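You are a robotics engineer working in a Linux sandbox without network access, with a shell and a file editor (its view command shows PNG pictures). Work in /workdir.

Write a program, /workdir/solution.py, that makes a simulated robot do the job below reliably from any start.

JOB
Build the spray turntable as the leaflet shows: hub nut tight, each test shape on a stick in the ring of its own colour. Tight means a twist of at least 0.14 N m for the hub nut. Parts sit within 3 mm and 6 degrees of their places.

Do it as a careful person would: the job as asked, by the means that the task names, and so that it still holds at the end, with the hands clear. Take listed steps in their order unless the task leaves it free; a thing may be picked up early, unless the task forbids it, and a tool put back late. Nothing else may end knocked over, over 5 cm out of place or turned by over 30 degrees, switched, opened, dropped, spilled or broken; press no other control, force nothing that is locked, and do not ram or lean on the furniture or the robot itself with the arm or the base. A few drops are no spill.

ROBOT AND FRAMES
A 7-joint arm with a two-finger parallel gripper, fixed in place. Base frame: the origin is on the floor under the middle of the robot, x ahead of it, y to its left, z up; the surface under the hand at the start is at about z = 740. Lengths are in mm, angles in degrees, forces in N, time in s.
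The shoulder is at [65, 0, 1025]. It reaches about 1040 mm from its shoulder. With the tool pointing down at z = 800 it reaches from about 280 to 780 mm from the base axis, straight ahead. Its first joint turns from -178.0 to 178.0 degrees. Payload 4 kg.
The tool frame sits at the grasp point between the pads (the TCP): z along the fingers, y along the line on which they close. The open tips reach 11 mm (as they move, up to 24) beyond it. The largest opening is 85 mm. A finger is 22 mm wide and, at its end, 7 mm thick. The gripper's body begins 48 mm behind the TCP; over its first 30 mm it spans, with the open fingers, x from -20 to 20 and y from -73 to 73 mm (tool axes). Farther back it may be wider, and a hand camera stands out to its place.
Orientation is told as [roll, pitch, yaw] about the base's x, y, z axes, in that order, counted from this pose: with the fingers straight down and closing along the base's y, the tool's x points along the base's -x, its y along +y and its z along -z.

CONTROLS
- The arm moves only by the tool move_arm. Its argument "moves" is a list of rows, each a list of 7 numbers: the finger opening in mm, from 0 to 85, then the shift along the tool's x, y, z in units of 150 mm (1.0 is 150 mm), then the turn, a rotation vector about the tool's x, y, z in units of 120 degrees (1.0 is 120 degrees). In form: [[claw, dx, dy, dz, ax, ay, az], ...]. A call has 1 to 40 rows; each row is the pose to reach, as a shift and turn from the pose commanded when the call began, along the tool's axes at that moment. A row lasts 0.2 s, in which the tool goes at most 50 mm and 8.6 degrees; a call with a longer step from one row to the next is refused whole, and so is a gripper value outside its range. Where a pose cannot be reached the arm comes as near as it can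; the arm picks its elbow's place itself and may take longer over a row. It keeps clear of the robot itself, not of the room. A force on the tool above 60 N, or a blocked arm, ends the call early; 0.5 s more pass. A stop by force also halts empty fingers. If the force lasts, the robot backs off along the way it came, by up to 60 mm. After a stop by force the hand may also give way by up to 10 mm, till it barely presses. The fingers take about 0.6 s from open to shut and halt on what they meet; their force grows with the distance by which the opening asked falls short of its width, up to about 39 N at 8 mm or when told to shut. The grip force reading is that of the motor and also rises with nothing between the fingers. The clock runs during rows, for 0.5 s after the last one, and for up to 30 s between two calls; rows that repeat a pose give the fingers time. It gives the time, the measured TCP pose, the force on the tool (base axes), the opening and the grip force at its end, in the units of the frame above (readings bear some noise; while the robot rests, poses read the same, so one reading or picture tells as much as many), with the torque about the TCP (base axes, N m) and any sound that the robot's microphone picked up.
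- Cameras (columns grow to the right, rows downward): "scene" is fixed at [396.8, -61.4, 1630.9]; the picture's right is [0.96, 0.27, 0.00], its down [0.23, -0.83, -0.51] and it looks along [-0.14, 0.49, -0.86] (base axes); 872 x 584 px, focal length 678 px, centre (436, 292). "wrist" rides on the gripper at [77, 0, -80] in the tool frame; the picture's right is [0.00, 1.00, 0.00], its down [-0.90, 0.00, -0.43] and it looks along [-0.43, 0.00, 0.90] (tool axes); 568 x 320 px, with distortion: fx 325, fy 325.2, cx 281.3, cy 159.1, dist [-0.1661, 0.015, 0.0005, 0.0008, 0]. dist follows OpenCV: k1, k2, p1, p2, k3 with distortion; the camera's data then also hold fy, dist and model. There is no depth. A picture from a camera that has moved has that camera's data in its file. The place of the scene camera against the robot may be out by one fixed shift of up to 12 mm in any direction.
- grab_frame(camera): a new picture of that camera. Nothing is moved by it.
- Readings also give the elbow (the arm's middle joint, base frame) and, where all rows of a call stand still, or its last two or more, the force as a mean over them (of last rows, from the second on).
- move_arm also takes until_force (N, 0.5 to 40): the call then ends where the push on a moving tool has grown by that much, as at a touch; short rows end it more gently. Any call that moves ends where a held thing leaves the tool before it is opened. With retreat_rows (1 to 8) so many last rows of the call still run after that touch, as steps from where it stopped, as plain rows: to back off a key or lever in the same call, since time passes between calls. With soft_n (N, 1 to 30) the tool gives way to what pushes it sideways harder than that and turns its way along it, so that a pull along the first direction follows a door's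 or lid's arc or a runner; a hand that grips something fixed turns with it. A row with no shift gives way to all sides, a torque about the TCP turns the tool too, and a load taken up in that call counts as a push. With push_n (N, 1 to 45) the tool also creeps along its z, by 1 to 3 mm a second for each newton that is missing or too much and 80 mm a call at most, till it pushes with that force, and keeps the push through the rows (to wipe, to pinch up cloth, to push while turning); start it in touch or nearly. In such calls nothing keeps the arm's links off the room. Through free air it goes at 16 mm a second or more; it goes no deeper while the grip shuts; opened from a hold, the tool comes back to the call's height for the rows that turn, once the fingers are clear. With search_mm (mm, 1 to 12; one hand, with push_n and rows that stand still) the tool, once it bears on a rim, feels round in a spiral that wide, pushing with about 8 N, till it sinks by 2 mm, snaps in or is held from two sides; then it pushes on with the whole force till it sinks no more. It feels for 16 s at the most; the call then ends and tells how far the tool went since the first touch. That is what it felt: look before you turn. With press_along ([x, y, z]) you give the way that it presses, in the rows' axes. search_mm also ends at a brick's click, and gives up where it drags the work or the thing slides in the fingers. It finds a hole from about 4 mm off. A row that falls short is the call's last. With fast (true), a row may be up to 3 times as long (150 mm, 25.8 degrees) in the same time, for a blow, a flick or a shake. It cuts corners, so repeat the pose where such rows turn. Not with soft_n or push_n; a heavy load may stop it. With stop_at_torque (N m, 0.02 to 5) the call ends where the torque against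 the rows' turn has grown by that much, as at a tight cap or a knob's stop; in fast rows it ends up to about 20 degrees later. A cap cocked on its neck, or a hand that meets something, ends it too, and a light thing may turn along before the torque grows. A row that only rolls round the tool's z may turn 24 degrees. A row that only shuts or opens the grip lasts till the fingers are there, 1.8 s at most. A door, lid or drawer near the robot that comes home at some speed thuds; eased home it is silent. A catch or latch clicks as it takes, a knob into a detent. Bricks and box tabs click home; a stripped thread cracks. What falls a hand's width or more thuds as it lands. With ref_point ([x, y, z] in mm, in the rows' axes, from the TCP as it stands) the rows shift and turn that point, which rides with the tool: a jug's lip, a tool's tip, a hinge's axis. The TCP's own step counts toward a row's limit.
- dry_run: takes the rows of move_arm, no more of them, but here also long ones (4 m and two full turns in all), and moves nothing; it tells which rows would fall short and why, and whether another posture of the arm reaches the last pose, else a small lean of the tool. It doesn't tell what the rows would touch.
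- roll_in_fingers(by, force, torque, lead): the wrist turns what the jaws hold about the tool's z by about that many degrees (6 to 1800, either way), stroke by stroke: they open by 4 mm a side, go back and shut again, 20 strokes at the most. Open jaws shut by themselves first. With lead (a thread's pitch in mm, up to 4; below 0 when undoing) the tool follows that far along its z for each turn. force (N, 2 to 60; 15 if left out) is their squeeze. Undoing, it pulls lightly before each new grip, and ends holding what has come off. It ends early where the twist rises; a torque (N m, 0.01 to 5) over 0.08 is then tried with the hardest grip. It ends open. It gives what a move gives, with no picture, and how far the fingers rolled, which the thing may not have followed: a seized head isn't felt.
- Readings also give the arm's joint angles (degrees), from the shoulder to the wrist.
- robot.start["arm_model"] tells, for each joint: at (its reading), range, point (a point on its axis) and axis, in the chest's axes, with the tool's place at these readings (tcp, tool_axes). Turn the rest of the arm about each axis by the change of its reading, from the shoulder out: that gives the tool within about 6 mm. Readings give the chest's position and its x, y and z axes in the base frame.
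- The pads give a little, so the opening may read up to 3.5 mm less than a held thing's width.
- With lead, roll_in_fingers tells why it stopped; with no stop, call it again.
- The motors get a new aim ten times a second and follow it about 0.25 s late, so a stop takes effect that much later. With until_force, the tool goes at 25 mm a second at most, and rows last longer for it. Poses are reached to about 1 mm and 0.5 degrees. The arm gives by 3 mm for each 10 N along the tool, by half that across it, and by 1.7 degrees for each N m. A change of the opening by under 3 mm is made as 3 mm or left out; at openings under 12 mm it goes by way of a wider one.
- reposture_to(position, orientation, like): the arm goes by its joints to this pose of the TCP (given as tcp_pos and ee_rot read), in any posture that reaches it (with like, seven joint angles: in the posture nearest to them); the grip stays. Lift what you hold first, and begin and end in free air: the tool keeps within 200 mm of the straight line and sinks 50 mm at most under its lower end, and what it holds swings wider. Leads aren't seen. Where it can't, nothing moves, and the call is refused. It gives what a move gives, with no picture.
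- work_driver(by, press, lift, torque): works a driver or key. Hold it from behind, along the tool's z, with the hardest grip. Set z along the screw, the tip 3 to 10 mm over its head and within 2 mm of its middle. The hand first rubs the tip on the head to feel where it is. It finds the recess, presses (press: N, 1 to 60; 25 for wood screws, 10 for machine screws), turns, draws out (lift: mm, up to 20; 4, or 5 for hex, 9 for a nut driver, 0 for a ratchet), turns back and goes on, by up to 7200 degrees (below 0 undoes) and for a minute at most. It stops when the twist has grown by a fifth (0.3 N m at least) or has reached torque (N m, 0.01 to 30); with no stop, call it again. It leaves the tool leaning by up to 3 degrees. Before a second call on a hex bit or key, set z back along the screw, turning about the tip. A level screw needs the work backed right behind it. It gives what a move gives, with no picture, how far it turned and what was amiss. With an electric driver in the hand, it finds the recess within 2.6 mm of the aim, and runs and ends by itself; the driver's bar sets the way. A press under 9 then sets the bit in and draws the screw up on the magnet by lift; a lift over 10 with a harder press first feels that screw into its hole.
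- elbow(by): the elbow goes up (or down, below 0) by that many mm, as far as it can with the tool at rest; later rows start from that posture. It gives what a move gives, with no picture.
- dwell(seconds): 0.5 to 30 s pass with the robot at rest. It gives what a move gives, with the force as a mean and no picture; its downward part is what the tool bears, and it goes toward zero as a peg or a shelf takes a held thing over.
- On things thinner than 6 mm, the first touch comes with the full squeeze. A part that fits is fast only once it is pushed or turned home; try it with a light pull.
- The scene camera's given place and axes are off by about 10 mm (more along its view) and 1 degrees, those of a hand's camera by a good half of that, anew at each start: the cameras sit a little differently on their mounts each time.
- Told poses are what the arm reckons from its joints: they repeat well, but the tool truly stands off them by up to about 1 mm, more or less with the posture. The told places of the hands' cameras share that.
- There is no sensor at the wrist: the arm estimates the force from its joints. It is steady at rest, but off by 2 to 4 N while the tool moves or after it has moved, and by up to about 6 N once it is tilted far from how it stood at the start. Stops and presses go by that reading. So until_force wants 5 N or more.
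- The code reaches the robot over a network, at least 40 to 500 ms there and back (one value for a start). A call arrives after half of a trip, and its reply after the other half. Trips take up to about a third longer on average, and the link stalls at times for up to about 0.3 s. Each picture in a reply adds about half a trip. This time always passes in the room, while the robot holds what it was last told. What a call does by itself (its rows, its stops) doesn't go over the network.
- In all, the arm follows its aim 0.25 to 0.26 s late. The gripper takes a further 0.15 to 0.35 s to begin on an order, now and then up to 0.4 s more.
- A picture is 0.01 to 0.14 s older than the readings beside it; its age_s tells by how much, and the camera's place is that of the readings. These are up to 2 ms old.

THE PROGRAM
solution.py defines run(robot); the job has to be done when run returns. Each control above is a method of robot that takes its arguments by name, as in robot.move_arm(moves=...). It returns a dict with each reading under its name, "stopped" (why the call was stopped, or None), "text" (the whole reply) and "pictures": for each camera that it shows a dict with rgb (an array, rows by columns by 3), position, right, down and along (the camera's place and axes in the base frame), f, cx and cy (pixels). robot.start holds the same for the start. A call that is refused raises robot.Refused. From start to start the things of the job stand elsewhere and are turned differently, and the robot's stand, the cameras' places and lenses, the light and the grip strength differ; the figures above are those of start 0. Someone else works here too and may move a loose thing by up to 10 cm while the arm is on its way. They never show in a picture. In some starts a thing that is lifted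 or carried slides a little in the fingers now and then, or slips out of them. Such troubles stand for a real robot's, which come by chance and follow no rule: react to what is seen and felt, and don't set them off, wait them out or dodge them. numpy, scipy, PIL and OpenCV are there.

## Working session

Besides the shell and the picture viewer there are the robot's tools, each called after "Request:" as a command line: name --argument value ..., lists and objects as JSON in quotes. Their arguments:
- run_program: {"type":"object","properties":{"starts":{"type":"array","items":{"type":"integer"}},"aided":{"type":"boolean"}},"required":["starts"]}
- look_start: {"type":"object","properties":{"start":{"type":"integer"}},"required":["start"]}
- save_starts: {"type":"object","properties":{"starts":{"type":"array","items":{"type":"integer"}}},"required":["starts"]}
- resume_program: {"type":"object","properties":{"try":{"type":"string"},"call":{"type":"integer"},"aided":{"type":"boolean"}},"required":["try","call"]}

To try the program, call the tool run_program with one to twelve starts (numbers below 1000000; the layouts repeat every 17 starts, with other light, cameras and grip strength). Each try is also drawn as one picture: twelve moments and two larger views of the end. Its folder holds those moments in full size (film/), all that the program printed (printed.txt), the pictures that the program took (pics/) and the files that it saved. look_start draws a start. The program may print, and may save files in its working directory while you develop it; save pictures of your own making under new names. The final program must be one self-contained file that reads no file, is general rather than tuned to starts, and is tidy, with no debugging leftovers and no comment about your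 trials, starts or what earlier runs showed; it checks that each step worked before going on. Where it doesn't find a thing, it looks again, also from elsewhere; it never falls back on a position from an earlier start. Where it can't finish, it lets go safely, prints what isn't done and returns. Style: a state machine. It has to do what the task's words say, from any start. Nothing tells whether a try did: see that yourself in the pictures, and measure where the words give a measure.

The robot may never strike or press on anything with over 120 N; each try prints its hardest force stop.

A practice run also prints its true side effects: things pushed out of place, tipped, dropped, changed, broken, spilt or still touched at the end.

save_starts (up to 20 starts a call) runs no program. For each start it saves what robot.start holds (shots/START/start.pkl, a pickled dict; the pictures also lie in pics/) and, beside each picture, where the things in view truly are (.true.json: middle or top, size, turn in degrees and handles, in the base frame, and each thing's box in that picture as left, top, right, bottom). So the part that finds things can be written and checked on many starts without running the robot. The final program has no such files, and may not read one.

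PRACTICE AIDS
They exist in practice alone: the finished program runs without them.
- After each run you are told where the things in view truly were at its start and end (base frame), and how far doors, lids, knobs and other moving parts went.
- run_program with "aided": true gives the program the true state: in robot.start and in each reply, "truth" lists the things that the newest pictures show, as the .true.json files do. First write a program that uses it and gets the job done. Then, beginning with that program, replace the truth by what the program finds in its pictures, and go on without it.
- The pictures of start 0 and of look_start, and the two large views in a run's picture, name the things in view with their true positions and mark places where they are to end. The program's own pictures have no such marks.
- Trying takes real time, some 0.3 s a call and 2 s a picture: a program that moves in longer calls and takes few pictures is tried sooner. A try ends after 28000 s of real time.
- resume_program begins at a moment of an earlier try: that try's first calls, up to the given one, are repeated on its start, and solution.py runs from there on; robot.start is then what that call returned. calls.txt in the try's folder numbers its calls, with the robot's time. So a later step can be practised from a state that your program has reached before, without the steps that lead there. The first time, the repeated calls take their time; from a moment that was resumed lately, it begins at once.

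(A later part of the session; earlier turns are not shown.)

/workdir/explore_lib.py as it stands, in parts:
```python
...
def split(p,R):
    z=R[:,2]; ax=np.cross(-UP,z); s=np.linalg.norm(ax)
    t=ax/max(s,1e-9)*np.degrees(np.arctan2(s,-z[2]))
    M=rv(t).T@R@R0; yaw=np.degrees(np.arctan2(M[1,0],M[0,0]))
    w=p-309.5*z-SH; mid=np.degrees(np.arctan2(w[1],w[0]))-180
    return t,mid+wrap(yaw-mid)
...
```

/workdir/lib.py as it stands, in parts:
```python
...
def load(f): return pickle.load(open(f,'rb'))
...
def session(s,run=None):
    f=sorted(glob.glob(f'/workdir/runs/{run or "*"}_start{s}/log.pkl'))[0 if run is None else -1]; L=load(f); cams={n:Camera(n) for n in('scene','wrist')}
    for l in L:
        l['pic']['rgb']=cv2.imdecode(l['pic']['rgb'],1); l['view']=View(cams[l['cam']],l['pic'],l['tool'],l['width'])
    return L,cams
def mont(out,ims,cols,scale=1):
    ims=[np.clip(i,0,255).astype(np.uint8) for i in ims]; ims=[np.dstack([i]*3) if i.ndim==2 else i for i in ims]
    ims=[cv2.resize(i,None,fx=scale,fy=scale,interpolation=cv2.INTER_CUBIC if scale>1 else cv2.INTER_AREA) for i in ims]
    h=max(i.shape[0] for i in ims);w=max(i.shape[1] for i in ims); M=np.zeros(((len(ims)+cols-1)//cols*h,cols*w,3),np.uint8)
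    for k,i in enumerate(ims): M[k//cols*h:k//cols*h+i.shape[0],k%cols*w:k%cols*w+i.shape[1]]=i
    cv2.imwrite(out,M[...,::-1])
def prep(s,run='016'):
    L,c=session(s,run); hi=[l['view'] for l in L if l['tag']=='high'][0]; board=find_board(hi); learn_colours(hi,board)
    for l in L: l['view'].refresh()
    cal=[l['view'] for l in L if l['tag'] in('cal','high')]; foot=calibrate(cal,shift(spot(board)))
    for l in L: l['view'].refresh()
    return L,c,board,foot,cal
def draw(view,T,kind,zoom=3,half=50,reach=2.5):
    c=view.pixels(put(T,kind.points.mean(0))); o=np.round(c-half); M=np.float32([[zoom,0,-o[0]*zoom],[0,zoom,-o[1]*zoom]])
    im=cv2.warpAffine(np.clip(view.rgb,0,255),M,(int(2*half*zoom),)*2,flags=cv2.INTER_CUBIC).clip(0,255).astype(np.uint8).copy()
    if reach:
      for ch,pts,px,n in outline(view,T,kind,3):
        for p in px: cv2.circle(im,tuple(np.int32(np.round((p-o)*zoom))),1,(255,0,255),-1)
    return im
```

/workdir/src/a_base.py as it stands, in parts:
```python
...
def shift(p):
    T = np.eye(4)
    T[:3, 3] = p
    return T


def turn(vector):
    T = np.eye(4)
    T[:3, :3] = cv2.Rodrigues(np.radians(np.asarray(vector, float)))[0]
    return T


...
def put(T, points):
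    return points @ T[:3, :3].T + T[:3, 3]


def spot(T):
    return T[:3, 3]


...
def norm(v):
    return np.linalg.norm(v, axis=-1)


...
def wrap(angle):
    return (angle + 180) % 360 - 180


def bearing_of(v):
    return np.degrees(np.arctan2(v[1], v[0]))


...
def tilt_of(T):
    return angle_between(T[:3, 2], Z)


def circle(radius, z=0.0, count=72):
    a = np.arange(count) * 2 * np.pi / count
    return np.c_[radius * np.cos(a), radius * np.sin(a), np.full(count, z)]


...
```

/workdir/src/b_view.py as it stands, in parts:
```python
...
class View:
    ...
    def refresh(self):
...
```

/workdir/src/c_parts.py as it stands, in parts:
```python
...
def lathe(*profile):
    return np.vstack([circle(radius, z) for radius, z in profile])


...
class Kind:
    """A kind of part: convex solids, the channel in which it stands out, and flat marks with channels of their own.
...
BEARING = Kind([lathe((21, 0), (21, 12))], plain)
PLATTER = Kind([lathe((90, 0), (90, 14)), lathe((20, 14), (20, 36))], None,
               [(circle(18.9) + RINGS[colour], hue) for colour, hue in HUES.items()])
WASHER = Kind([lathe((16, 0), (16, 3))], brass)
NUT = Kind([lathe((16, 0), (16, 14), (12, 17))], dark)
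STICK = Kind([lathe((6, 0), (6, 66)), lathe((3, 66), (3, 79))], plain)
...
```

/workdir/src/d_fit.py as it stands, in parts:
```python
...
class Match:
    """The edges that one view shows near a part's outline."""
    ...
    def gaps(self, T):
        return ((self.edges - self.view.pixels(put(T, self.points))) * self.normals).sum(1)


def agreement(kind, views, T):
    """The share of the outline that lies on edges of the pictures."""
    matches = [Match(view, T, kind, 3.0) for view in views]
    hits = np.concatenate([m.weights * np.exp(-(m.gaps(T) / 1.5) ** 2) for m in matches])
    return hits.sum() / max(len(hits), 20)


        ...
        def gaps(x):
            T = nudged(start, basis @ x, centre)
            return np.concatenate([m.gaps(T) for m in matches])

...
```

```bash
cd /workdir; cat src/b_view.py src/c_parts.py
```

```text
# ---------------------------------------------------------------- pictures

WRIST_CAMERA = np.array([[0, -0.9027, -0.4303, 77], [1, 0, 0, 0], [0, -0.4303, 0.9027, -80], [0, 0, 0, 1.0]])
BOARD_COLOUR = np.array([152.0, 132.0, 105.0])


@dataclass
class Camera:
    """What has been learnt about a camera: its error on the mount and the gains that make its colours standard."""
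    name: str
    error: np.ndarray = field(default_factory=lambda: np.zeros(6))
    gains: np.ndarray = field(default_factory=lambda: np.ones(3))


class View:
    """One picture with the geometry of its camera."""

    def __init__(self, camera, picture, tool, width):
        self.camera, self.raw, self.width = camera, picture["rgb"], width
        self.matrix = np.array([[picture["f"], 0, picture["cx"]], [0, picture.get("fy", picture["f"]), picture["cy"]], [0, 0, 1]])
        self.distortion = np.array(picture.get("dist", np.zeros(5)), float)
        self.told = shift(picture["position"])
        self.told[:3, :3] = Rotation.from_matrix(np.array([picture[k] for k in ("right", "down", "along")]).T).as_matrix()
        self.tool = tool
        if camera.name == "wrist":
            self.tool = moved_to(self.told @ inv(WRIST_CAMERA), spot(tool))
            self.told = self.tool @ WRIST_CAMERA
        self.refresh()

    def aim(self, error):
        self.pose = self.told @ shift(error[:3]) @ turn(error[3:])

    def refresh(self):
        self.aim(self.camera.error)
        self.rgb = (self.raw * self.camera.gains).astype(np.float32)
        self.smooth = cv2.GaussianBlur(self.rgb, (0, 0), 0.7)
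        self.clear = np.ones(self.raw.shape[:2], np.uint8)
        if self.camera.name == "wrist":
            for low, high in finger_boxes(self.width):
                corners = self.pixels(put(self.tool, np.clip(box(low, high, 20), (-99, -99, -60), 99)))
                cv2.fillConvexPoly(self.clear, cv2.convexHull(np.int32(corners)), 0)
            self.clear = cv2.erode(self.clear, np.ones((5, 5)))

    def pixels(self, points):
        q = (points - spot(self.pose)) @ self.pose[:3, :3]
        q = q[..., :2] / np.maximum(q[..., 2:], 1e-3)
        q = q / np.maximum(norm(q) / 1.45, 1)[..., None]
        x, y, rr = q[..., 0], q[..., 1], (q * q).sum(-1)
        k1, k2, p1, p2, k3 = self.distortion
        gain = 1 + rr * (k1 + rr * (k2 + rr * k3))
        q = np.stack([x * gain + 2 * p1 * x * y + p2 * (rr + 2 * x * x), y * gain + 2 * p2 * x * y + p1 * (rr + 2 * y * y)], -1)
        return q * np.diag(self.matrix)[:2] + self.matrix[:2, 2]

    def rays(self, pixels):
        flat = cv2.undistortPointsIter(np.asarray(pixels, float).reshape(-1, 1, 2), self.matrix, self.distortion,
                                       None, None, (cv2.TERM_CRITERIA_COUNT, 30, 0))[:, 0]
        return unit(np.c_[flat, np.ones(len(flat))]) @ self.pose[:3, :3].T

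    def shows(self, pixels):
        return map_coordinates(self.clear, [pixels[..., 1], pixels[..., 0]], order=0) > 0

    def sample(self, image, points):
        """The image where a grid of points appears, and which of them are in sight."""
        pixels = self.pixels(points).astype(np.float32)
        return cv2.remap(image, pixels, None, cv2.INTER_LINEAR), cv2.remap(self.clear, pixels, None, cv2.INTER_NEAREST) > 0


def level_grid(frame, low, high, z, cell):
    """A level grid of points over a rectangle in the frame's x and y."""
    u, v = np.meshgrid(np.arange(low[0], high[0], cell), np.arange(low[1], high[1], cell))
    points = put(frame, np.dstack([u, v, 0 * u]))
    points[..., 2] = z
    return points


def ring_mean(image, inner, outer, cell):
    reach = int(outer / cell)
    radius = np.hypot(*np.mgrid[-reach:reach + 1, -reach:reach + 1]) * cell
    kernel = np.float32((radius >= inner) & (radius <= outer))
    return cv2.filter2D(np.float32(image), -1, kernel / kernel.sum(), borderType=cv2.BORDER_CONSTANT)


def ramp(value, zero, one):
    return np.clip((value - zero) / (one - zero), 0, 1)


def warmth(rgb):
    return np.log((rgb[..., 0] + 4) / (rgb[..., 2] + 4))


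def brown(rgb):
    share = (rgb[..., 1] - rgb[..., 2]) / np.maximum(rgb[..., 0] - rgb[..., 2], 1)
    return ramp(warmth(rgb), 0.15, 0.3) * ramp(warmth(rgb), 1.0, 0.8) * ramp(share, 0.05, 0.2) * ramp(share, 1.3, 1.1)


BOARD_HALF = np.array([420.0, 175.0])
BOARD_TOP = TABLE + 6


def find_board(view):
    """A frame on the board under the foot, x to the right and y away from the robot; None if the view has no foot."""
    cell = 5
    points = level_grid(np.eye(4), (-900, -900), (1300, 1300), BOARD_TOP + 6, cell)
    rgb, seen = view.sample(view.rgb, points)
    wood, light = brown(rgb) * seen, rgb.mean(-1)
    around = ring_mean(wood, 82, 125, cell)
    surround = ring_mean(wood * light, 82, 125, cell) / (around + 1e-3)
    dark = ramp(ring_mean(light, 15, 60, cell) / (surround + 1), 0.9, 0.7)
    score = around * dark * ring_mean(seen * (1 - wood), 15, 60, cell) * (norm(points[..., :2]) < 950)
    if score.max() < 0.45:
        return None
    foot = points.reshape(-1, 3)[score.argmax()] - 6 * Z

    def cover(frame):
        colours, seen = view.sample(view.rgb, level_grid(frame, -BOARD_HALF, BOARD_HALF, BOARD_TOP, 12))
        return np.mean(np.where(seen, brown(colours), 0.5))

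    return max((shift(foot) @ turn((bearing_of(foot) - 90 + a) * Z) for a in range(-75, 76, 2)), key=cover)


def learn_colours(view, board):
    rgb, seen = view.sample(np.float32(view.raw), level_grid(board, (-300, -160), (300, 150), BOARD_TOP, 6))
    wood = rgb[seen & (brown(rgb) > 0.5)]
    if len(wood) > 100:
        view.camera.gains = BOARD_COLOUR / np.median(wood, 0)


# ---------------------------------------------------------------- the parts

def lathe(*profile):
    return np.vstack([circle(radius, z) for radius, z in profile])


def shape_solids():
    """A test shape as convex slices and its boss; the nose points along x and the origin is under the boss."""
    knots = [-34, -33, -30, -26, -20, -13, -8, -4, 0, 5, 12, 20, 26, 30, 33, 34]
    width = PchipInterpolator(knots, [0, 4.1, 10.3, 13.5, 16.1, 17, 16.7, 16.3, 16.2, 16.4, 17, 16.1, 13.5, 10.2, 4, 0])
    height = PchipInterpolator(knots, [0, 4.8, 10.6, 13, 15.9, 19.8, 22, 22.1, 20.7, 17.9, 14.2, 11.9, 9.9, 8, 2.5, 0])
    a = np.pi / 2 * (1 - np.cos(np.linspace(0, np.pi, 25)))
    across, up = np.sign(np.cos(a)) * np.abs(np.cos(a)) ** 0.61, np.abs(np.sin(a)) ** 0.61
    stations = -34 * np.cos(np.linspace(0, np.pi, 45))
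    return [np.vstack([np.c_[x + 0 * a, width(x) * across, 12 + height(x) * up] for x in stations if low < x < high])
            for low, high in ((-35, 3), (-1, 13), (9, 35))] + [lathe((7, 0), (7.7, 0.7), (7.7, 12.5))]


def dark(rgb):
    return -rgb.mean(-1)


def brass(rgb):
    return 200 * (rgb[..., 0] - rgb[..., 2]) / (rgb[..., 0] + 30)


def plain(rgb):
    return rgb


HUES = {
    "green": lambda rgb: rgb[..., 1] - rgb[..., 0],
    "blue": lambda rgb: rgb[..., 2] - rgb[..., 0],
    "red": lambda rgb: rgb[..., 0] - rgb[..., 1],
    "yellow": lambda rgb: np.minimum(rgb[..., 0], 1.15 * rgb[..., 1]) - rgb[..., 2],
}
RINGS = {colour: put(turn(a * Z), 62 * X + 14 * Z) for colour, a in zip(HUES, (45, 135, 225, 315))}


@dataclass(eq=False)
class Kind:
    """A kind of part: convex solids, the channel in which it stands out, and flat marks with channels of their own.
    Below the height sharp_from its outline is lost in reflections and shade."""
    solids: list
    channel: callable
    marks: list = field(default_factory=list)
    sharp_from: float = -np.inf

    def __post_init__(self):
        self.points = np.vstack(self.solids)
        self.height = self.points[:, 2].max()


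FOOT = Kind([lathe((70, 0), (70, 10))], HUES["blue"], sharp_from=9.9)
BEARING = Kind([lathe((21, 0), (21, 12))], plain)
PLATTER = Kind([lathe((90, 0), (90, 14)), lathe((20, 14), (20, 36))], None,
               [(circle(18.9) + RINGS[colour], hue) for colour, hue in HUES.items()])
WASHER = Kind([lathe((16, 0), (16, 3))], brass)
NUT = Kind([lathe((16, 0), (16, 14), (12, 17))], dark)
STICK = Kind([lathe((6, 0), (6, 66)), lathe((3, 66), (3, 79))], plain)
SHAPES = {colour: Kind(shape_solids(), hue) for colour, hue in HUES.items()}
```

```bash
cd /workdir; cat src/d_fit.py src/e_world.py; cat lib.py
```

```text
# ---------------------------------------------------------------- fitting outlines

def hull_samples(view, T, solid, spacing):
    """Points along the outline of a convex solid, their pixels and outward normals, and the outline itself."""
    pixels = view.pixels(put(T, solid))
    order = cv2.convexHull(np.float32(pixels), returnPoints=False)[:, 0]
    hull = pixels[order]
    order = np.r_[order, order[0]]
    along = np.r_[0, np.cumsum(norm(np.diff(pixels[order], axis=0)))]
    count = int(np.clip(along[-1] / spacing, 12, 240))
    at = (np.arange(count) + 0.5) * along[-1] / count
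    points = np.c_[tuple(np.interp(at, along, solid[order, k]) for k in range(3))]
    pixels = view.pixels(put(T, points))
    tangents = unit(np.roll(pixels, -1, 0) - np.roll(pixels, 1, 0))
    normals = tangents[:, ::-1] * (1, -1)
    return points, pixels, normals * np.sign(((pixels - hull.mean(0)) * normals).sum()), hull


def within(hull, pixels, depth):
    sides = unit(np.roll(hull, -1, 0) - hull)[:, ::-1] * (1, -1)
    sides *= np.sign(((hull - hull.mean(0)) * sides).sum())
    return (pixels @ sides.T - (hull * sides).sum(1)).max(1) < -depth


def outline(view, T, kind, spacing):
    """For each channel, the points, pixels and normals of the part's outlines that are in sight."""
    solids = [hull_samples(view, T, solid, spacing) for solid in kind.solids]
    marks = [hull_samples(view, T, mark, spacing) for mark, _ in kind.marks]
    groups = [(kind.channel, own, [s for s in solids if s is not own]) for own in solids if kind.channel]
    if (spot(view.pose) - spot(T)) @ T[:3, 2] > 0:
        groups += [(channel, own, solids[1:]) for own, (_, channel) in zip(marks, kind.marks)]
    for channel, (points, pixels, normals, _), covers in groups:
        keep = view.shows(pixels) & view.shows(pixels + 3 * normals) & view.shows(pixels - 3 * normals)
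        keep &= points[:, 2] >= kind.sharp_from
        for cover in covers:
            keep &= ~within(cover[3], pixels, 0.15)
        if keep.any():
            yield channel, points[keep], pixels[keep], normals[keep]


def find_edges(view, channel, pixels, normals, reach):
    """How far out along each normal the channel falls most steeply, and by how much per pixel."""
    steps = np.arange(-reach - 2, reach + 2.01, 0.25)
    grid = np.float32(pixels[:, None] + normals[:, None] * steps[:, None])
    profile = channel(cv2.remap(view.smooth, grid, None, cv2.INTER_LINEAR, borderMode=cv2.BORDER_REPLICATE))
    fall = -4 * gaussian_filter1d(profile, 2.4, axis=1, order=1, mode="nearest")
    fall = norm(fall) / 1.7 if fall.ndim == 3 else fall
    peaks = (fall > np.roll(fall, 1, 1)) & (fall >= np.roll(fall, -1, 1)) & (np.abs(steps) <= reach)
    best = np.clip((peaks * fall * np.exp(-(steps / reach) ** 2)).argmax(1), 1, len(steps) - 2)
    rows = np.arange(len(best))
    before, top, after = fall[rows, best - 1], fall[rows, best], fall[rows, best + 1]
    offset = steps[best] + 0.125 * np.clip((before - after) / np.minimum(before - 2 * top + after, -1e-6), -1, 1)
    return offset, top * peaks[rows, best]


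class Match:
    """The edges that one view shows near a part's outline."""

    def __init__(self, view, T, kind, reach, spacing=3.0):
        rows = [np.zeros((0, 8))]
        for channel, points, pixels, normals in outline(view, T, kind, spacing):
            offset, strength = find_edges(view, channel, pixels, normals, reach)
            rows.append(np.c_[points, pixels + offset[:, None] * normals, normals, ramp(strength, 1.5, 6)])
        self.view = view
        self.points, self.edges, self.normals, weights = np.split(np.vstack(rows), (3, 5, 7), axis=1)
        self.weights = weights[:, 0]

    def gaps(self, T):
        return ((self.edges - self.view.pixels(put(T, self.points))) * self.normals).sum(1)


def agreement(kind, views, T):
    """The share of the outline that lies on edges of the pictures."""
    matches = [Match(view, T, kind, 3.0) for view in views]
    hits = np.concatenate([m.weights * np.exp(-(m.gaps(T) / 1.5) ** 2) for m in matches])
    return hits.sum() / max(len(hits), 20)


def nudged(T, change, centre):
    return shift(centre + change[:3]) @ turn(change[3:]) @ shift(-centre) @ T


def fit(kind, views, T, freedom, reaches=(8, 5, 3, 2, 2), axes=np.eye(3)):
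    """Moves a part onto its outlines. The freedom is how far it may be off in shifts along and turns about the axes."""
    basis = (np.kron(np.eye(2), axes) * freedom)[:, np.array(freedom) > 0]
    start, centre, x = T, put(T, kind.points.mean(0)), np.zeros(basis.shape[1])
    for reach in reaches:
        matches = [Match(view, T, kind, reach, max(3.0, 0.7 * reach)) for view in views]
        strength = np.concatenate([m.weights for m in matches])

        def gaps(x):
            T = nudged(start, basis @ x, centre)
            return np.concatenate([m.gaps(T) for m in matches])

        slopes = np.array([gaps(x + 1e-3 * step) - gaps(x - 1e-3 * step) for step in np.eye(len(x))]).T / 2e-3
        for scale in (reach, reach / 2, reach / 4):
            error = gaps(x)
            weighted = slopes.T * strength / (1 + (error / scale) ** 2) / (reach / 2) ** 2
            x = x - np.linalg.solve(weighted @ slopes + np.eye(len(x)), weighted @ error + x)
        T = nudged(start, basis @ x, centre)
    return T


def calibrate(views, foot):
    """Finds the wrist camera's error on its mount together with the foot's place."""
    doubt = np.array([6, 6, 6, 0.7, 0.7, 0.7, 30, 30, 0.3, 0.3])
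    seen = [fit(FOOT, [view], foot, (30, 30, 15, 0, 0, 0), (25, 18, 12, 8, 4, 2)) for view in views]
    matches = [Match(view, T, FOOT, 2.0) for view, T in zip(views, seen)]

    def misfit(x):
        for view in views:
            view.aim(x[:6])
        return np.concatenate([m.weights * (m.gaps(shift(x[6:9]) @ foot) - x[9]) for m in matches])

    x = np.zeros(10)
    for scale in (5.0, 0.5, 0.5):
        x = least_squares(lambda x: np.r_[misfit(x) / 3, 0.3 * x / doubt], x, loss="soft_l1", f_scale=scale).x
        misfit(x)
        matches = [Match(view, shift(x[6:9]) @ foot, FOOT, 2.5) for view in views]
    views[0].camera.error = x[:6]
    return shift(x[6:9]) @ foot


# ---------------------------------------------------------------- room to move

class Relief:
    """The height of everything on the table, from convex solids that are grown sideways by a margin."""
    CELL, CORNER, SIZE = 2.0, -1100.0, 1200

    def __init__(self, solids, margin):
        self.heights = np.full((self.SIZE, self.SIZE), TABLE, np.float32)
        for solid in sorted(solids, key=lambda s: s[:, 2].max()):
            hull = cv2.convexHull(np.int32(np.round(16 * (solid[:, :2] - self.CORNER) / self.CELL)))
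            top = float(solid[:, 2].max())
            cv2.fillConvexPoly(self.heights, hull, top, shift=4)
            cv2.polylines(self.heights, [hull], True, top, max(1, int(2 * margin / self.CELL)), shift=4)

    def gap(self, points):
        """The least height of the points above what is under them."""
        cells = np.clip(np.round((points[:, :2] - self.CORNER) / self.CELL).astype(int), 0, self.SIZE - 1)
        return (points[:, 2] - self.heights[cells[:, 1], cells[:, 0]]).min()


def sheet_solids(frame, left, right, height, lean):
    """A sheet that stands on the frame's x axis and leans back toward its y."""
    return [put(frame, box((left, z * lean, 0), (right, z * lean + 200, z + 12), 1000)) for z in np.arange(0, height, 12)]


def view_pose(target, direction, distance, yaw):
    """The tool pose that puts the wrist camera at a distance and direction from a target, looking at it."""
    T = turn(yaw * Z) @ DOWN
    T = swing((T @ WRIST_CAMERA)[:3, 2], -direction) @ T
    return shift(target + distance * direction - spot(T @ WRIST_CAMERA)) @ T


def heading(azimuth, lean):
    return (turn(azimuth * Z) @ turn(lean * Y))[:3, 2]


def raised(tool, z):
    """The pose lifted to a height, and drawn toward the robot as far as its reach demands."""
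    tool = shift(max(0.0, z - tool[2, 3]) * Z) @ tool
    w = wrist_of(tool) - SHOULDER
    excess = norm(w[:2]) - np.sqrt(max(724.0 ** 2 - w[2] ** 2, 0))
    return shift(-max(excess, 0) * unit(w * (1, 1, 0))) @ tool


def route(start, end, points, relief):
    """Poses that lead from start to end within reach and clear of everything, or None."""
    margin = min(25.0, *(relief.gap(put(T, points)) - 1 for T in (start, end)))
    inward = unit((spot(start) + spot(end)) * (1, 1, 0))
    home = shift(430 * inward + 1030 * Z) @ turn((bearing_of(inward) - 180) * Z) @ DOWN
    ways = [[]] + [[raised(start, z), raised(end, z)] for z in (870, 920, 980, 1060)]
    for way in ways + [[raised(start, z), home, raised(end, z)] for z in (920, 1030)]:
        stops = [start] + way + [end]
        poses = [T for a, b in zip(stops, stops[1:]) for T in between(a, b, straight=False)]
        if all(reachable(T) and relief.gap(put(T, points)) >= margin for T in poses):
            return poses
    return None
import glob,pickle,json,sys,time
exec(compile(''.join(open(f).read() for f in sorted(glob.glob('/workdir/src/[a-y]_*.py'))),'main','exec'))
np.set_printoptions(precision=2,suppress=True,linewidth=200)
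def load(f): return pickle.load(open(f,'rb'))
FOOT_AT={0:(218,501,-45),1:(147,571,-45),2:(608,300,-90),3:(324,536,-45),4:(608,350,-90),5:(253,536,-45),6:(359,571,-45),7:(289,571,-45),8:(147,571,-45),9:(289,501,-45),10:(324,536,-45),11:(508,350,-90),12:(608,300,-90),13:(324,536,-45),14:(253,536,-45),15:(253,536,-45),16:(182,536,-45)}
def truth0(s): return json.load(open(f'/workdir/shots/{s}/pics/000_scene.true.json'))['things']
def session(s,run=None):
    f=sorted(glob.glob(f'/workdir/runs/{run or "*"}_start{s}/log.pkl'))[0 if run is None else -1]; L=load(f); cams={n:Camera(n) for n in('scene','wrist')}
    for l in L:
        l['pic']['rgb']=cv2.imdecode(l['pic']['rgb'],1); l['view']=View(cams[l['cam']],l['pic'],l['tool'],l['width'])
    return L,cams
def mont(out,ims,cols,scale=1):
    ims=[np.clip(i,0,255).astype(np.uint8) for i in ims]; ims=[np.dstack([i]*3) if i.ndim==2 else i for i in ims]
    ims=[cv2.resize(i,None,fx=scale,fy=scale,interpolation=cv2.INTER_CUBIC if scale>1 else cv2.INTER_AREA) for i in ims]
    h=max(i.shape[0] for i in ims);w=max(i.shape[1] for i in ims); M=np.zeros(((len(ims)+cols-1)//cols*h,cols*w,3),np.uint8)
    for k,i in enumerate(ims): M[k//cols*h:k//cols*h+i.shape[0],k%cols*w:k%cols*w+i.shape[1]]=i
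    cv2.imwrite(out,M[...,::-1])
def prep(s,run='016'):
    L,c=session(s,run); hi=[l['view'] for l in L if l['tag']=='high'][0]; board=find_board(hi); learn_colours(hi,board)
    for l in L: l['view'].refresh()
    cal=[l['view'] for l in L if l['tag'] in('cal','high')]; foot=calibrate(cal,shift(spot(board)))
    for l in L: l['view'].refresh()
    return L,c,board,foot,cal
def draw(view,T,kind,zoom=3,half=50,reach=2.5):
    c=view.pixels(put(T,kind.points.mean(0))); o=np.round(c-half); M=np.float32([[zoom,0,-o[0]*zoom],[0,zoom,-o[1]*zoom]])
    im=cv2.warpAffine(np.clip(view.rgb,0,255),M,(int(2*half*zoom),)*2,flags=cv2.INTER_CUBIC).clip(0,255).astype(np.uint8).copy()
    if reach:
      for ch,pts,px,n in outline(view,T,kind,3):
        for p in px: cv2.circle(im,tuple(np.int32(np.round((p-o)*zoom))),1,(255,0,255),-1)
    return im
```

```bash
cd /workdir; cat collect.py; cat t2.py; cat lst.py; cat pr.sh; python -c "
from lib import *
L,c=session(1,'016')
for l in L: print(l['tag'],l['cam'],spot(l['tool']))
for t in L[0]['truth']: print(t)
"
```

```text
def run(robot):
    import pickle
    arm=Arm(robot); log=[]
    def snap(tag,cam='wrist'):
        r=robot.grab_frame(camera=cam); p=r['pictures'][cam]; q=dict(p); q['rgb']=cv2.imencode('.png',p['rgb'])[1]
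        log.append(dict(tag=tag,cam=cam,pic=q,tool=arm.tool,width=arm.width,truth=r['truth'])); return View(Camera(cam),p,arm.tool,arm.width)
    board=find_board(snap('scene','scene')); things=log[0]['truth']
    def world(): return Relief(sheet_solids(board@shift([0,190,-6]),-260,260,290,0.577)+[box((-900,-900,740),(1200,1200,826),5000)],8)
    rel=world(); pts=hand_points(85)
    def go(T):
        path=route(arm.aim,T,pts,rel) if reachable(T) and rel.gap(put(T,pts))>8 else None
        if path is None: return False
        ok=arm.follow(path); e=spot(arm.tool)-spot(T)
        if not ok or norm(e)>2.5: print('MISS',ok,e,arm.reply['text'][-300:])
        return True
    yaw=bearing_of(board[:2,1])-180
    assert go(view_pose(spot(board),Z,400,yaw)); board=find_board(snap('high')); rel=world(); yaw=bearing_of(board[:2,1])-180
    foot=spot(board)+8*Z; out=bearing_of(foot-SHOULDER)
    for k,(a,lean,d) in enumerate(((0,25,300),(0,0,185),(80,25,200),(80,-10,280),(-80,25,200),(-80,-10,280),(0,-25,220))):
        if go(view_pose(foot,heading(out+a,lean),d,out+a-180)): snap('cal')
        else: print('no cal',k)
    for u in (-110,110):
        if go(view_pose(put(board,np.array([u*.3,290,120])),unit(board[:3,:3]@[u,-290,270]),420,yaw)): snap('leaf')
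        else: print('no leaf',u)
    for u in (340,115,-115,-340):
        for lean in (0,8,16,24,32):
            t=put(board,np.array([u,20,0]))
            if go(view_pose(t,heading(bearing_of(t-SHOULDER),-lean),390,yaw)): snap('survey'); break
    allt=things+[x for l in log for x in l['truth']]; done=[]
    rel=Relief(sheet_solids(board@shift([0,190,-6]),-260,260,290,0.577)+[put(shift([*t['centre'][:2],0])@turn(t['yaw']*Z),box((-t['size'][0]/2,-t['size'][1]/2,740),(t['size'][0]/2,t['size'][1]/2,t['foot_top_z'][1]),5000)) for t in allt if 'leaflet' not in t['name'] and t['foot_top_z'][1]<900],8)
    for t in allt:
        if t['name'] not in ('platter','hub nut','thrust bearing','washer','test shape','holding stick'): continue
        c=np.array(t['centre']); key='%s %d %d'%(t['name'],c[0],c[1])
        if any(n==t['name'] and norm(c-e)<(70 if 'stick' in n else 10) for n,e in done): continue
        done.append((t['name'],c))
        out=bearing_of(c-SHOULDER); chosen=[]; D=260 if t['name']=='platter' else 190
        for n in range(3):
            opts=[]
            for az,lean,dy in product(range(0,360,30),(20,38),(0,45,-45,90,-90)):
                d=heading(az,lean); T=view_pose(c,d,D,out-180+dy)
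                opts.append((0.5*angle_between(T[:3,2],-Z)+0.1*abs(dy)-min([angle_between(d,e) for e in chosen]+[55]),len(opts),d,T))
            for _,_,d,T in sorted(opts):
                if go(T): chosen.append(d); snap(key); break
            else: print('no view',key)
    pickle.dump(log,open('log.pkl','wb')); print(len(log))
from lib import *
for s in (1,6,9,14,2,8,11,4):
    t=time.time(); L,c,board,foot,cal=prep(s)
    print(s,spot(foot)-(*FOOT_AT[s][:2],746),c['wrist'].error,np.array([agreement(FOOT,[v],foot) for v in cal]),np.array([np.median(Match(v,foot,FOOT,2).gaps(foot)) for v in cal]),np.array([1.48*np.median(abs(Match(v,foot,FOOT,2).gaps(foot))) for v in cal]),round(time.time()-t,1))
import json,pickle,sys
for s in (map(int,sys.argv[1:]) if len(sys.argv)>1 else range(17)):
    d=pickle.load(open(f'shots/{s}/start.pkl','rb'))
    print('== start',s,d['tcp_pos'],d['ee_rot'],'scene',d['pictures']['scene']['position'],d['pictures']['scene']['f'], d['pictures']['scene']['rgb'].shape, 'wrist f',d['pictures']['wrist']['f'], d['chest position'])
    th=json.load(open(f'shots/{s}/pics/000_scene.true.json'))['things']
    for t in sorted(th,key=lambda t:t['name']):
        print('   ',t['name'],t['centre'],t['size'],t['yaw'],t['tilt'],t['foot_top_z'],{k:v for k,v in t.items() if k not in('name','centre','size','yaw','tilt','foot_top_z','box')} or '')
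#!/bin/bash
# compact view of a printed.txt
sed -E 's/\| joint angles: \[[^]]*\]//; s/\| mean force: \[[^]]*\]//; s/wrist_force/F/; s/tcp_pos/p/; s/grasp_force/g/; s/; the commanded pose now.*//; s/  +/ /g' "$1" | grep -v '^settled' | cut -c1-${2:-260}
scene scene [ 360.9  284.3 1042.1]
high wrist [  91.5  524.8 1040.7]
cal wrist [146.9 619.9 945.4]
cal wrist [132.1 572.9 854.6]
cal wrist [201.9 549.6 920. ]
cal wrist [147.8 570.1 854.5]
cal wrist [ 75.1 567.5 920. ]
leaf wrist [  91.9  678.1 1049. ]
survey wrist [ 370.9  319.4 1030. ]
survey wrist [ 210.6  478.5 1030.2]
survey wrist [  48.8  640.7 1031.4]
survey wrist [-105.6  761.  1026.3]
thrust bearing 2 483 wrist [  5.7 479.5 843.7]
thrust bearing 2 483 wrist [-15.2 459.6 838.7]
thrust bearing 2 483 wrist [ 26.4 479.7 840.2]
platter 4 763 wrist [-38.1 754.6 917.3]
platter 4 763 wrist [ 79.  739.2 901.8]
platter 4 763 wrist [-11.3 683.5 900.3]
washer -110 647 wrist [-102.5  643.9  846.5]
washer -110 647 wrist [-127.7  627.7  843.2]
washer -110 647 wrist [-94.3 613.4 838.8]
holding stick 336 495 wrist [334.1 490.9 875.3]
holding stick 336 495 wrist [308.4 479.6 870.3]
holding stick 336 495 wrist [336.  463.2 870.5]
test shape 404 583 wrist [387.6 582.4 846.8]
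test shape 404 583 wrist [405.4 551.5 842.5]
test shape 404 583 wrist [376.2 566.8 842.5]
test shape 493 297 wrist [490.  292.  849.1]
test shape 493 297 wrist [463.3 297.9 845.1]
test shape 493 297 wrist [475.1 268.6 843.6]
holding stick 414 418 wrist [407.5 417.5 876.5]
holding stick 414 418 wrist [418.3 390.3 872.7]
holding stick 414 418 wrist [384.4 398.1 869.6]
test shape 298 389 wrist [295.1 386.8 855.6]
test shape 298 389 wrist [298.8 358.4 850.2]
test shape 298 389 wrist [270.3 373.6 849.4]
test shape 186 416 wrist [190.8 410.5 855.5]
test shape 186 416 wrist [160.6 407.7 851.6]
test shape 186 416 wrist [204.9 397.9 851.3]
hub nut -28 584 wrist [-22.6 581.5 847.7]
hub nut -28 584 wrist [-44.7 562.1 843.4]
hub nut -28 584 wrist [-12.5 553.4 840.1]
{'name': 'thrust bearing', 'centre': [2.0, 483.0, 752.0], 'size': [42.0, 42.0, 12.0], 'yaw': 165.0, 'tilt': 0, 'foot_top_z': [746.0, 758.0]}
{'name': 'platter', 'centre': [4.0, 763.0, 764.0], 'size': [180.0, 180.0, 36.0], 'yaw': -35.0, 'tilt': 0, 'foot_top_z': [746.0, 782.0]}
{'name': 'washer', 'centre': [-110.0, 647.0, 755.0], 'size': [32.0, 32.0, 3.0], 'yaw': -45.0, 'tilt': 0, 'foot_top_z': [754.0, 757.0]}
{'name': 'holding stick', 'centre': [336.0, 495.0, 785.0], 'size': [12.0, 12.0, 79.0], 'yaw': -45.0, 'tilt': 0, 'foot_top_z': [746.0, 825.0]}
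{'name': 'test shape', 'centre': [404.0, 583.0, 757.0], 'size': [68.0, 34.0, 34.0], 'yaw': -31.0, 'tilt': 53, 'foot_top_z': [732.0, 781.0]}
{'name': 'holding stick', 'centre': [375.0, 456.0, 785.0], 'size': [12.0, 12.0, 79.0], 'yaw': -45.0, 'tilt': 0, 'foot_top_z': [746.0, 825.0]}
{'name': 'test shape', 'centre': [493.0, 297.0, 759.0], 'size': [68.0, 34.0, 34.0], 'yaw': 165.0, 'tilt': 26, 'foot_top_z': [727.0, 791.0]}
{'name': 'holding stick', 'centre': [414.0, 418.0, 785.0], 'size': [12.0, 12.0, 79.0], 'yaw': -45.0, 'tilt': 0, 'foot_top_z': [746.0, 825.0]}
{'name': 'test shape', 'centre': [298.0, 389.0, 763.0], 'size': [68.0, 34.0, 34.0], 'yaw': 136.0, 'tilt': 0, 'foot_top_z': [746.0, 780.0]}
{'name': 'holding stick', 'centre': [453.0, 379.0, 785.0], 'size': [12.0, 12.0, 79.0], 'yaw': -45.0, 'tilt': 0, 'foot_top_z': [746.0, 825.0]}
{'name': 'test shape', 'centre': [186.0, 416.0, 763.0], 'size': [68.0, 34.0, 34.0], 'yaw': -109.0, 'tilt': 0, 'foot_top_z': [746.0, 780.0]}
{'name': 'hub nut', 'centre': [-28.0, 584.0, 754.0], 'size': [32.0, 32.0, 17.0], 'yaw': -151.0, 'tilt': 0, 'foot_top_z': [746.0, 763.0]}
{'name': 'ink', 'centre': [554.0, 278.0, 777.0], 'size': [30.0, 29.0, 74.0], 'yaw': -45.0, 'tilt': 0, 'foot_top_z': [740.0, 814.0]}
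{'name': 'thinner', 'centre': [607.0, 232.0, 777.0], 'size': [30.0, 29.0, 74.0], 'yaw': -45.0, 'tilt': 0, 'foot_top_z': [740.0, 814.0]}
{'name': 'fixative', 'centre': [628.0, 303.0, 777.0], 'size': [30.0, 29.0, 74.0], 'yaw': -45.0, 'tilt': 0, 'foot_top_z': [740.0, 814.0]}
{'name': 'folded white t-shirt', 'centre': [610.0, 31.0, 771.0], 'size': [189.0, 229.0, 21.0], 'yaw': -44.0, 'tilt': 0, 'foot_top_z': [761.0, 782.0]}
```

View /workdir/start0/pics/000_scene.png

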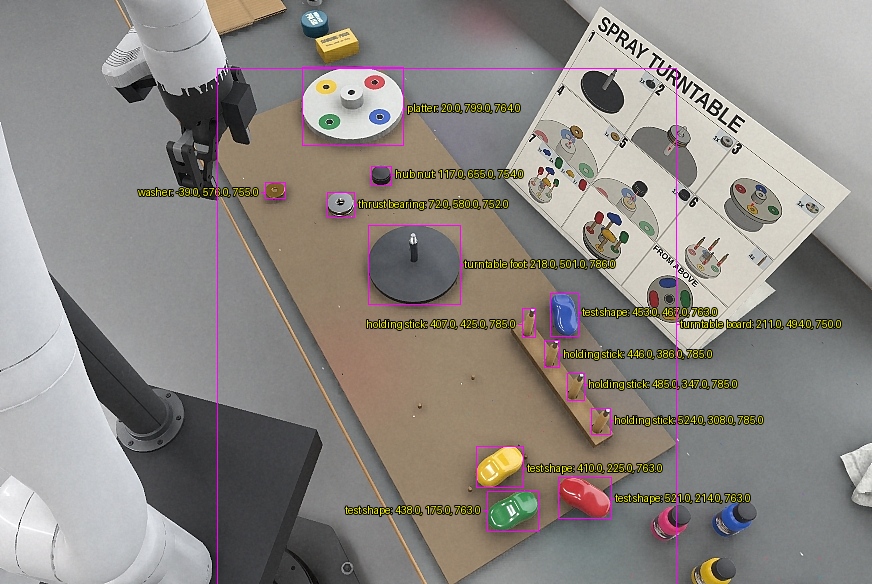

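```bash
cd /workdir; cat > t3.py <<'EOF'
from lib import *
KN={'thrust bearing':BEARING,'washer':WASHER,'hub nut':NUT,'holding stick':STICK,'platter':PLATTER}
want=sys.argv[1]; ims=[]
for s in (1,6,9,14,2,8,11,4):
    L,c,board,foot,cal=prep(s)
    tags=[]
    for l in L:
        if l['tag'].startswith(want) and l['tag'] not in tags: tags.append(l['tag'])
    for tag in tags[:1]:
        ls=[l for l in L if l['tag']==tag]; views=[l['view'] for l in ls]; xy=np.array(tag.split()[-2:],float)
        th=min([t for l in L for t in l['truth'] if t['name']==want],key=lambda t:norm(np.array(t['centre'][:2])-xy))
        kind=KN[want]; cen=np.array(th['centre']); T0=shift(cen-kind.height/2*Z+[3,-2,0])@turn((th['yaw']+3)*Z)
        fr=(8,8,8,0,0,10) if want=='platter' else (8,8,8,12,12,0)
        T=fit(kind,views,T0,fr); e=put(T,kind.height/2*Z)-cen
        g=np.concatenate([Match(v,T,kind,2).gaps(T) for v in views])
        print(s,'err',e,'tilt %.1f'%tilt_of(T),th['tilt'],'yaw %.1f'%bearing_of(T[:2,0]),th['yaw'],'agree %.2f'%agreement(kind,views,T),'gap %.2f %.2f'%(np.median(g),1.48*np.median(abs(g))))
        ims+=[draw(v,T,kind,*( (1,130) if want=='platter' else (2,65) if 'stick' in want else (2.6,50))) for v in views]
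mont('v/a.png',ims,6)
EOF
python t3.py 'thrust bearing'
```

```text
1 err [ 0.46  0.8  -0.4 ] tilt 4.1 0 yaw 168.0 165.0 agree 0.75 gap -0.29 0.52
6 err [ 0.8   0.09 -1.03] tilt 1.8 0 yaw -54.0 -57.0 agree 0.79 gap -0.12 0.39
9 err [-0.16  0.23 -0.39] tilt 6.0 0 yaw 152.0 149.0 agree 0.69 gap -0.51 0.84
14 err [-0.07  0.38 -0.68] tilt 4.6 0 yaw -162.1 -165.0 agree 0.73 gap -0.42 0.78
2 err [ 1.54 -0.5   0.  ] tilt 10.1 0 yaw -156.6 -160.0 agree 0.67 gap -0.35 1.03
8 err [ 0.56  1.15 -0.36] tilt 5.1 0 yaw 147.1 144.0 agree 0.67 gap -0.39 0.76
11 err [ 0.05  0.   -0.42] tilt 16.2 15 yaw 5.3 2.0 agree 0.71 gap -0.32 0.78
4 err [1.17 0.49 1.23] tilt 11.5 0 yaw 112.4 109.0 agree 0.68 gap -0.36 1.09
```

View /workdir/v/a.png

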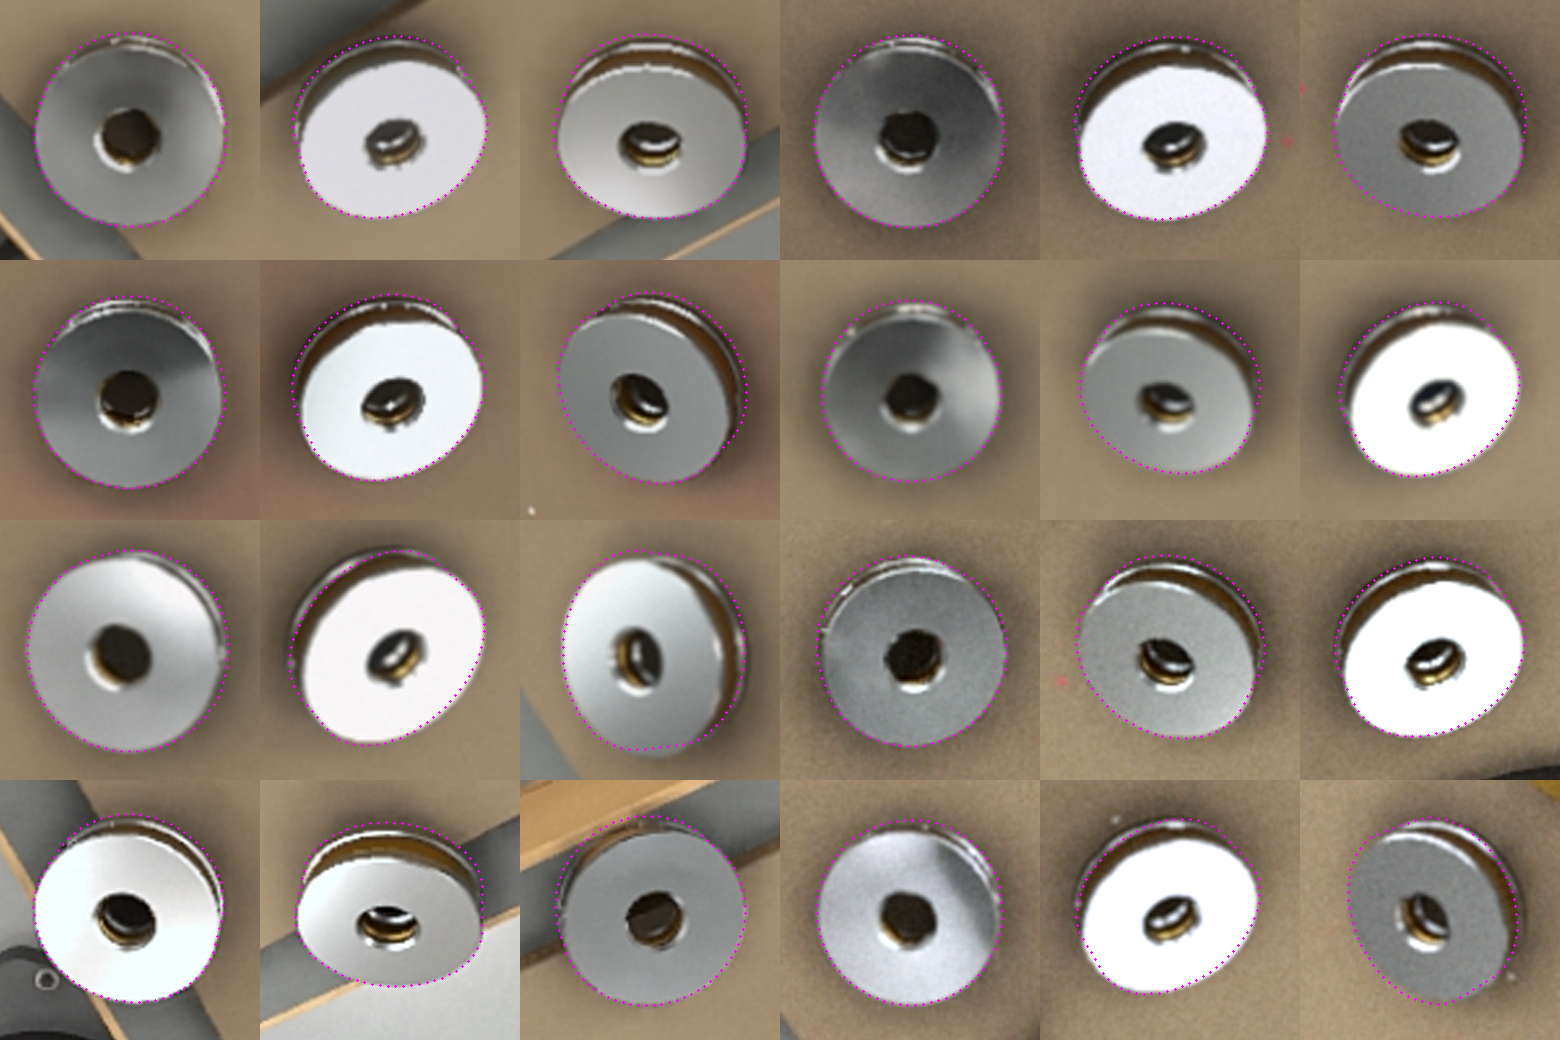

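```bash
cd /workdir; cat > t4.py <<'EOF'
from lib import *
import os
if not os.path.exists('/tmp/prep.pkl'):
    out={}
    for s in (1,6,9,14,2,8,11,4):
        L,c,board,foot,cal=prep(s); out[s]=(c['wrist'].error,c['wrist'].gains,board,foot)
    pickle.dump(out,open('/tmp/prep.pkl','wb'))
PREP=load('/tmp/prep.pkl')
def quick(s):
    L,c=session(s,'016'); c['wrist'].error,c['wrist'].gains,board,foot=PREP[s]
    for l in L: l['view'].refresh()
    return L,c,board,foot
def cases(want,first=True):
    for s in PREP:
        L,c,board,foot=quick(s); tags=[]
        for l in L:
            if l['tag'].startswith(want) and l['tag'] not in tags: tags.append(l['tag'])
        for tag in tags[:1 if first else 9]:
            views=[l['view'] for l in L if l['tag']==tag]; xy=np.array(tag.split()[-2:],float)
            th=min([t for l in L for t in l['truth'] if t['name']==want],key=lambda t:norm(np.array(t['centre'][:2])-xy))
            yield s,views,th
def trial(C,kind,fr=(8,8,8,12,12,0),show=None,verbose=True):
    ims=[];E=[]
    for s,views,th in C:
        cen=np.array(th['centre']); T0=shift(cen-kind.height/2*Z+[3,-2,0])@turn((th['yaw']+3)*Z)
        T=fit(kind,views,T0,fr); e=put(T,kind.height/2*Z)-cen
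        g=np.concatenate([Match(v,T,kind,2).gaps(T) for v in views]); ag=agreement(kind,views,T)
        if verbose: print(s,'err',e,'tilt %.1f'%tilt_of(T),th['tilt'],'yaw %.1f'%wrap(bearing_of(T[:2,0])-th['yaw']),'agree %.2f'%ag,'gap %.2f %.2f'%(np.median(g),1.48*np.median(abs(g))))
        E.append([*e,tilt_of(T)-th['tilt'],ag,np.median(g)])
        if show: ims+=[draw(v,T,kind,*show) for v in views]
    print('mean',np.mean(E,0),'rms',np.sqrt(np.mean(np.square(E),0))[:4])
    if show: mont('v/a.png',ims,6)
EOF
python - <<'EOF'
from t4 import *
C=list(cases('thrust bearing'))
for r in (20,20.4,20.8):
    trial(C,Kind([lathe((21,0),(21,12))],None,[(circle(r,12),plain)]),verbose=r==20.4)
C=list(cases('hub nut')); trial(C,NUT,show=(2.6,50))
EOF
```

```text
mean [ 0.29 -0.15  0.38  1.35  0.67  0.22] rms [0.6  0.38 0.45 3.8 ]
1 err [ 0.13  0.37 -0.2 ] tilt 1.9 0 yaw 3.0 agree 0.78 gap 0.31 0.61
6 err [ 0.58 -0.14 -0.4 ] tilt 1.5 0 yaw 3.0 agree 0.83 gap 0.22 0.39
9 err [-0.61 -0.1  -0.07] tilt 1.5 0 yaw 3.0 agree 0.85 gap 0.02 0.32
14 err [-0.06 -0.12 -0.5 ] tilt 2.4 0 yaw 3.0 agree 0.81 gap 0.12 0.35
2 err [ 0.41 -0.22 -0.53] tilt 2.4 0 yaw 3.0 agree 0.75 gap 0.28 0.73
8 err [ 0.56  0.63 -0.19] tilt 1.6 0 yaw 3.0 agree 0.85 gap 0.13 0.41
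11 err [ 0.2  -0.06 -0.33] tilt 12.8 15 yaw 3.1 agree 0.81 gap 0.50 0.74
4 err [ 0.19 -0.14  0.48] tilt 2.3 0 yaw 3.0 agree 0.88 gap 0.06 0.24
mean [ 0.17  0.03 -0.22  1.43  0.82  0.21] rms [0.4  0.29 0.37 2.01]
mean [ 0.29  0.16 -0.7   0.42  0.88  0.09] rms [0.46 0.36 0.77 0.83]
1 err [-0.61  1.37  0.37] tilt 10.3 0 yaw 2.6 agree 0.72 gap -0.34 0.81
6 err [ 0.44  0.68 -0.76] tilt 7.8 0 yaw 3.0 agree 0.81 gap -0.32 0.66
9 err [ 0.32  0.44 -0.02] tilt 10.9 0 yaw 3.4 agree 0.70 gap -0.33 0.68
14 err [-0.06  1.65 -0.23] tilt 11.9 0 yaw 3.6 agree 0.77 gap -0.26 0.54
2 err [ 1.84 -0.86 -2.13] tilt 14.4 23 yaw 3.8 agree 0.61 gap -0.52 1.03
8 err [-0.05  1.46 -0.46] tilt 11.8 15 yaw 2.7 agree 0.66 gap -0.43 1.14
11 err [ 0.18  0.38 -0.39] tilt 9.2 0 yaw 3.3 agree 0.82 gap -0.31 0.63
4 err [0.83 0.12 0.54] tilt 10.4 0 yaw 3.5 agree 0.78 gap -0.37 0.70
mean [ 0.36  0.65 -0.38  6.08  0.73 -0.36] rms [0.77 1.02 0.86 9.38]
```

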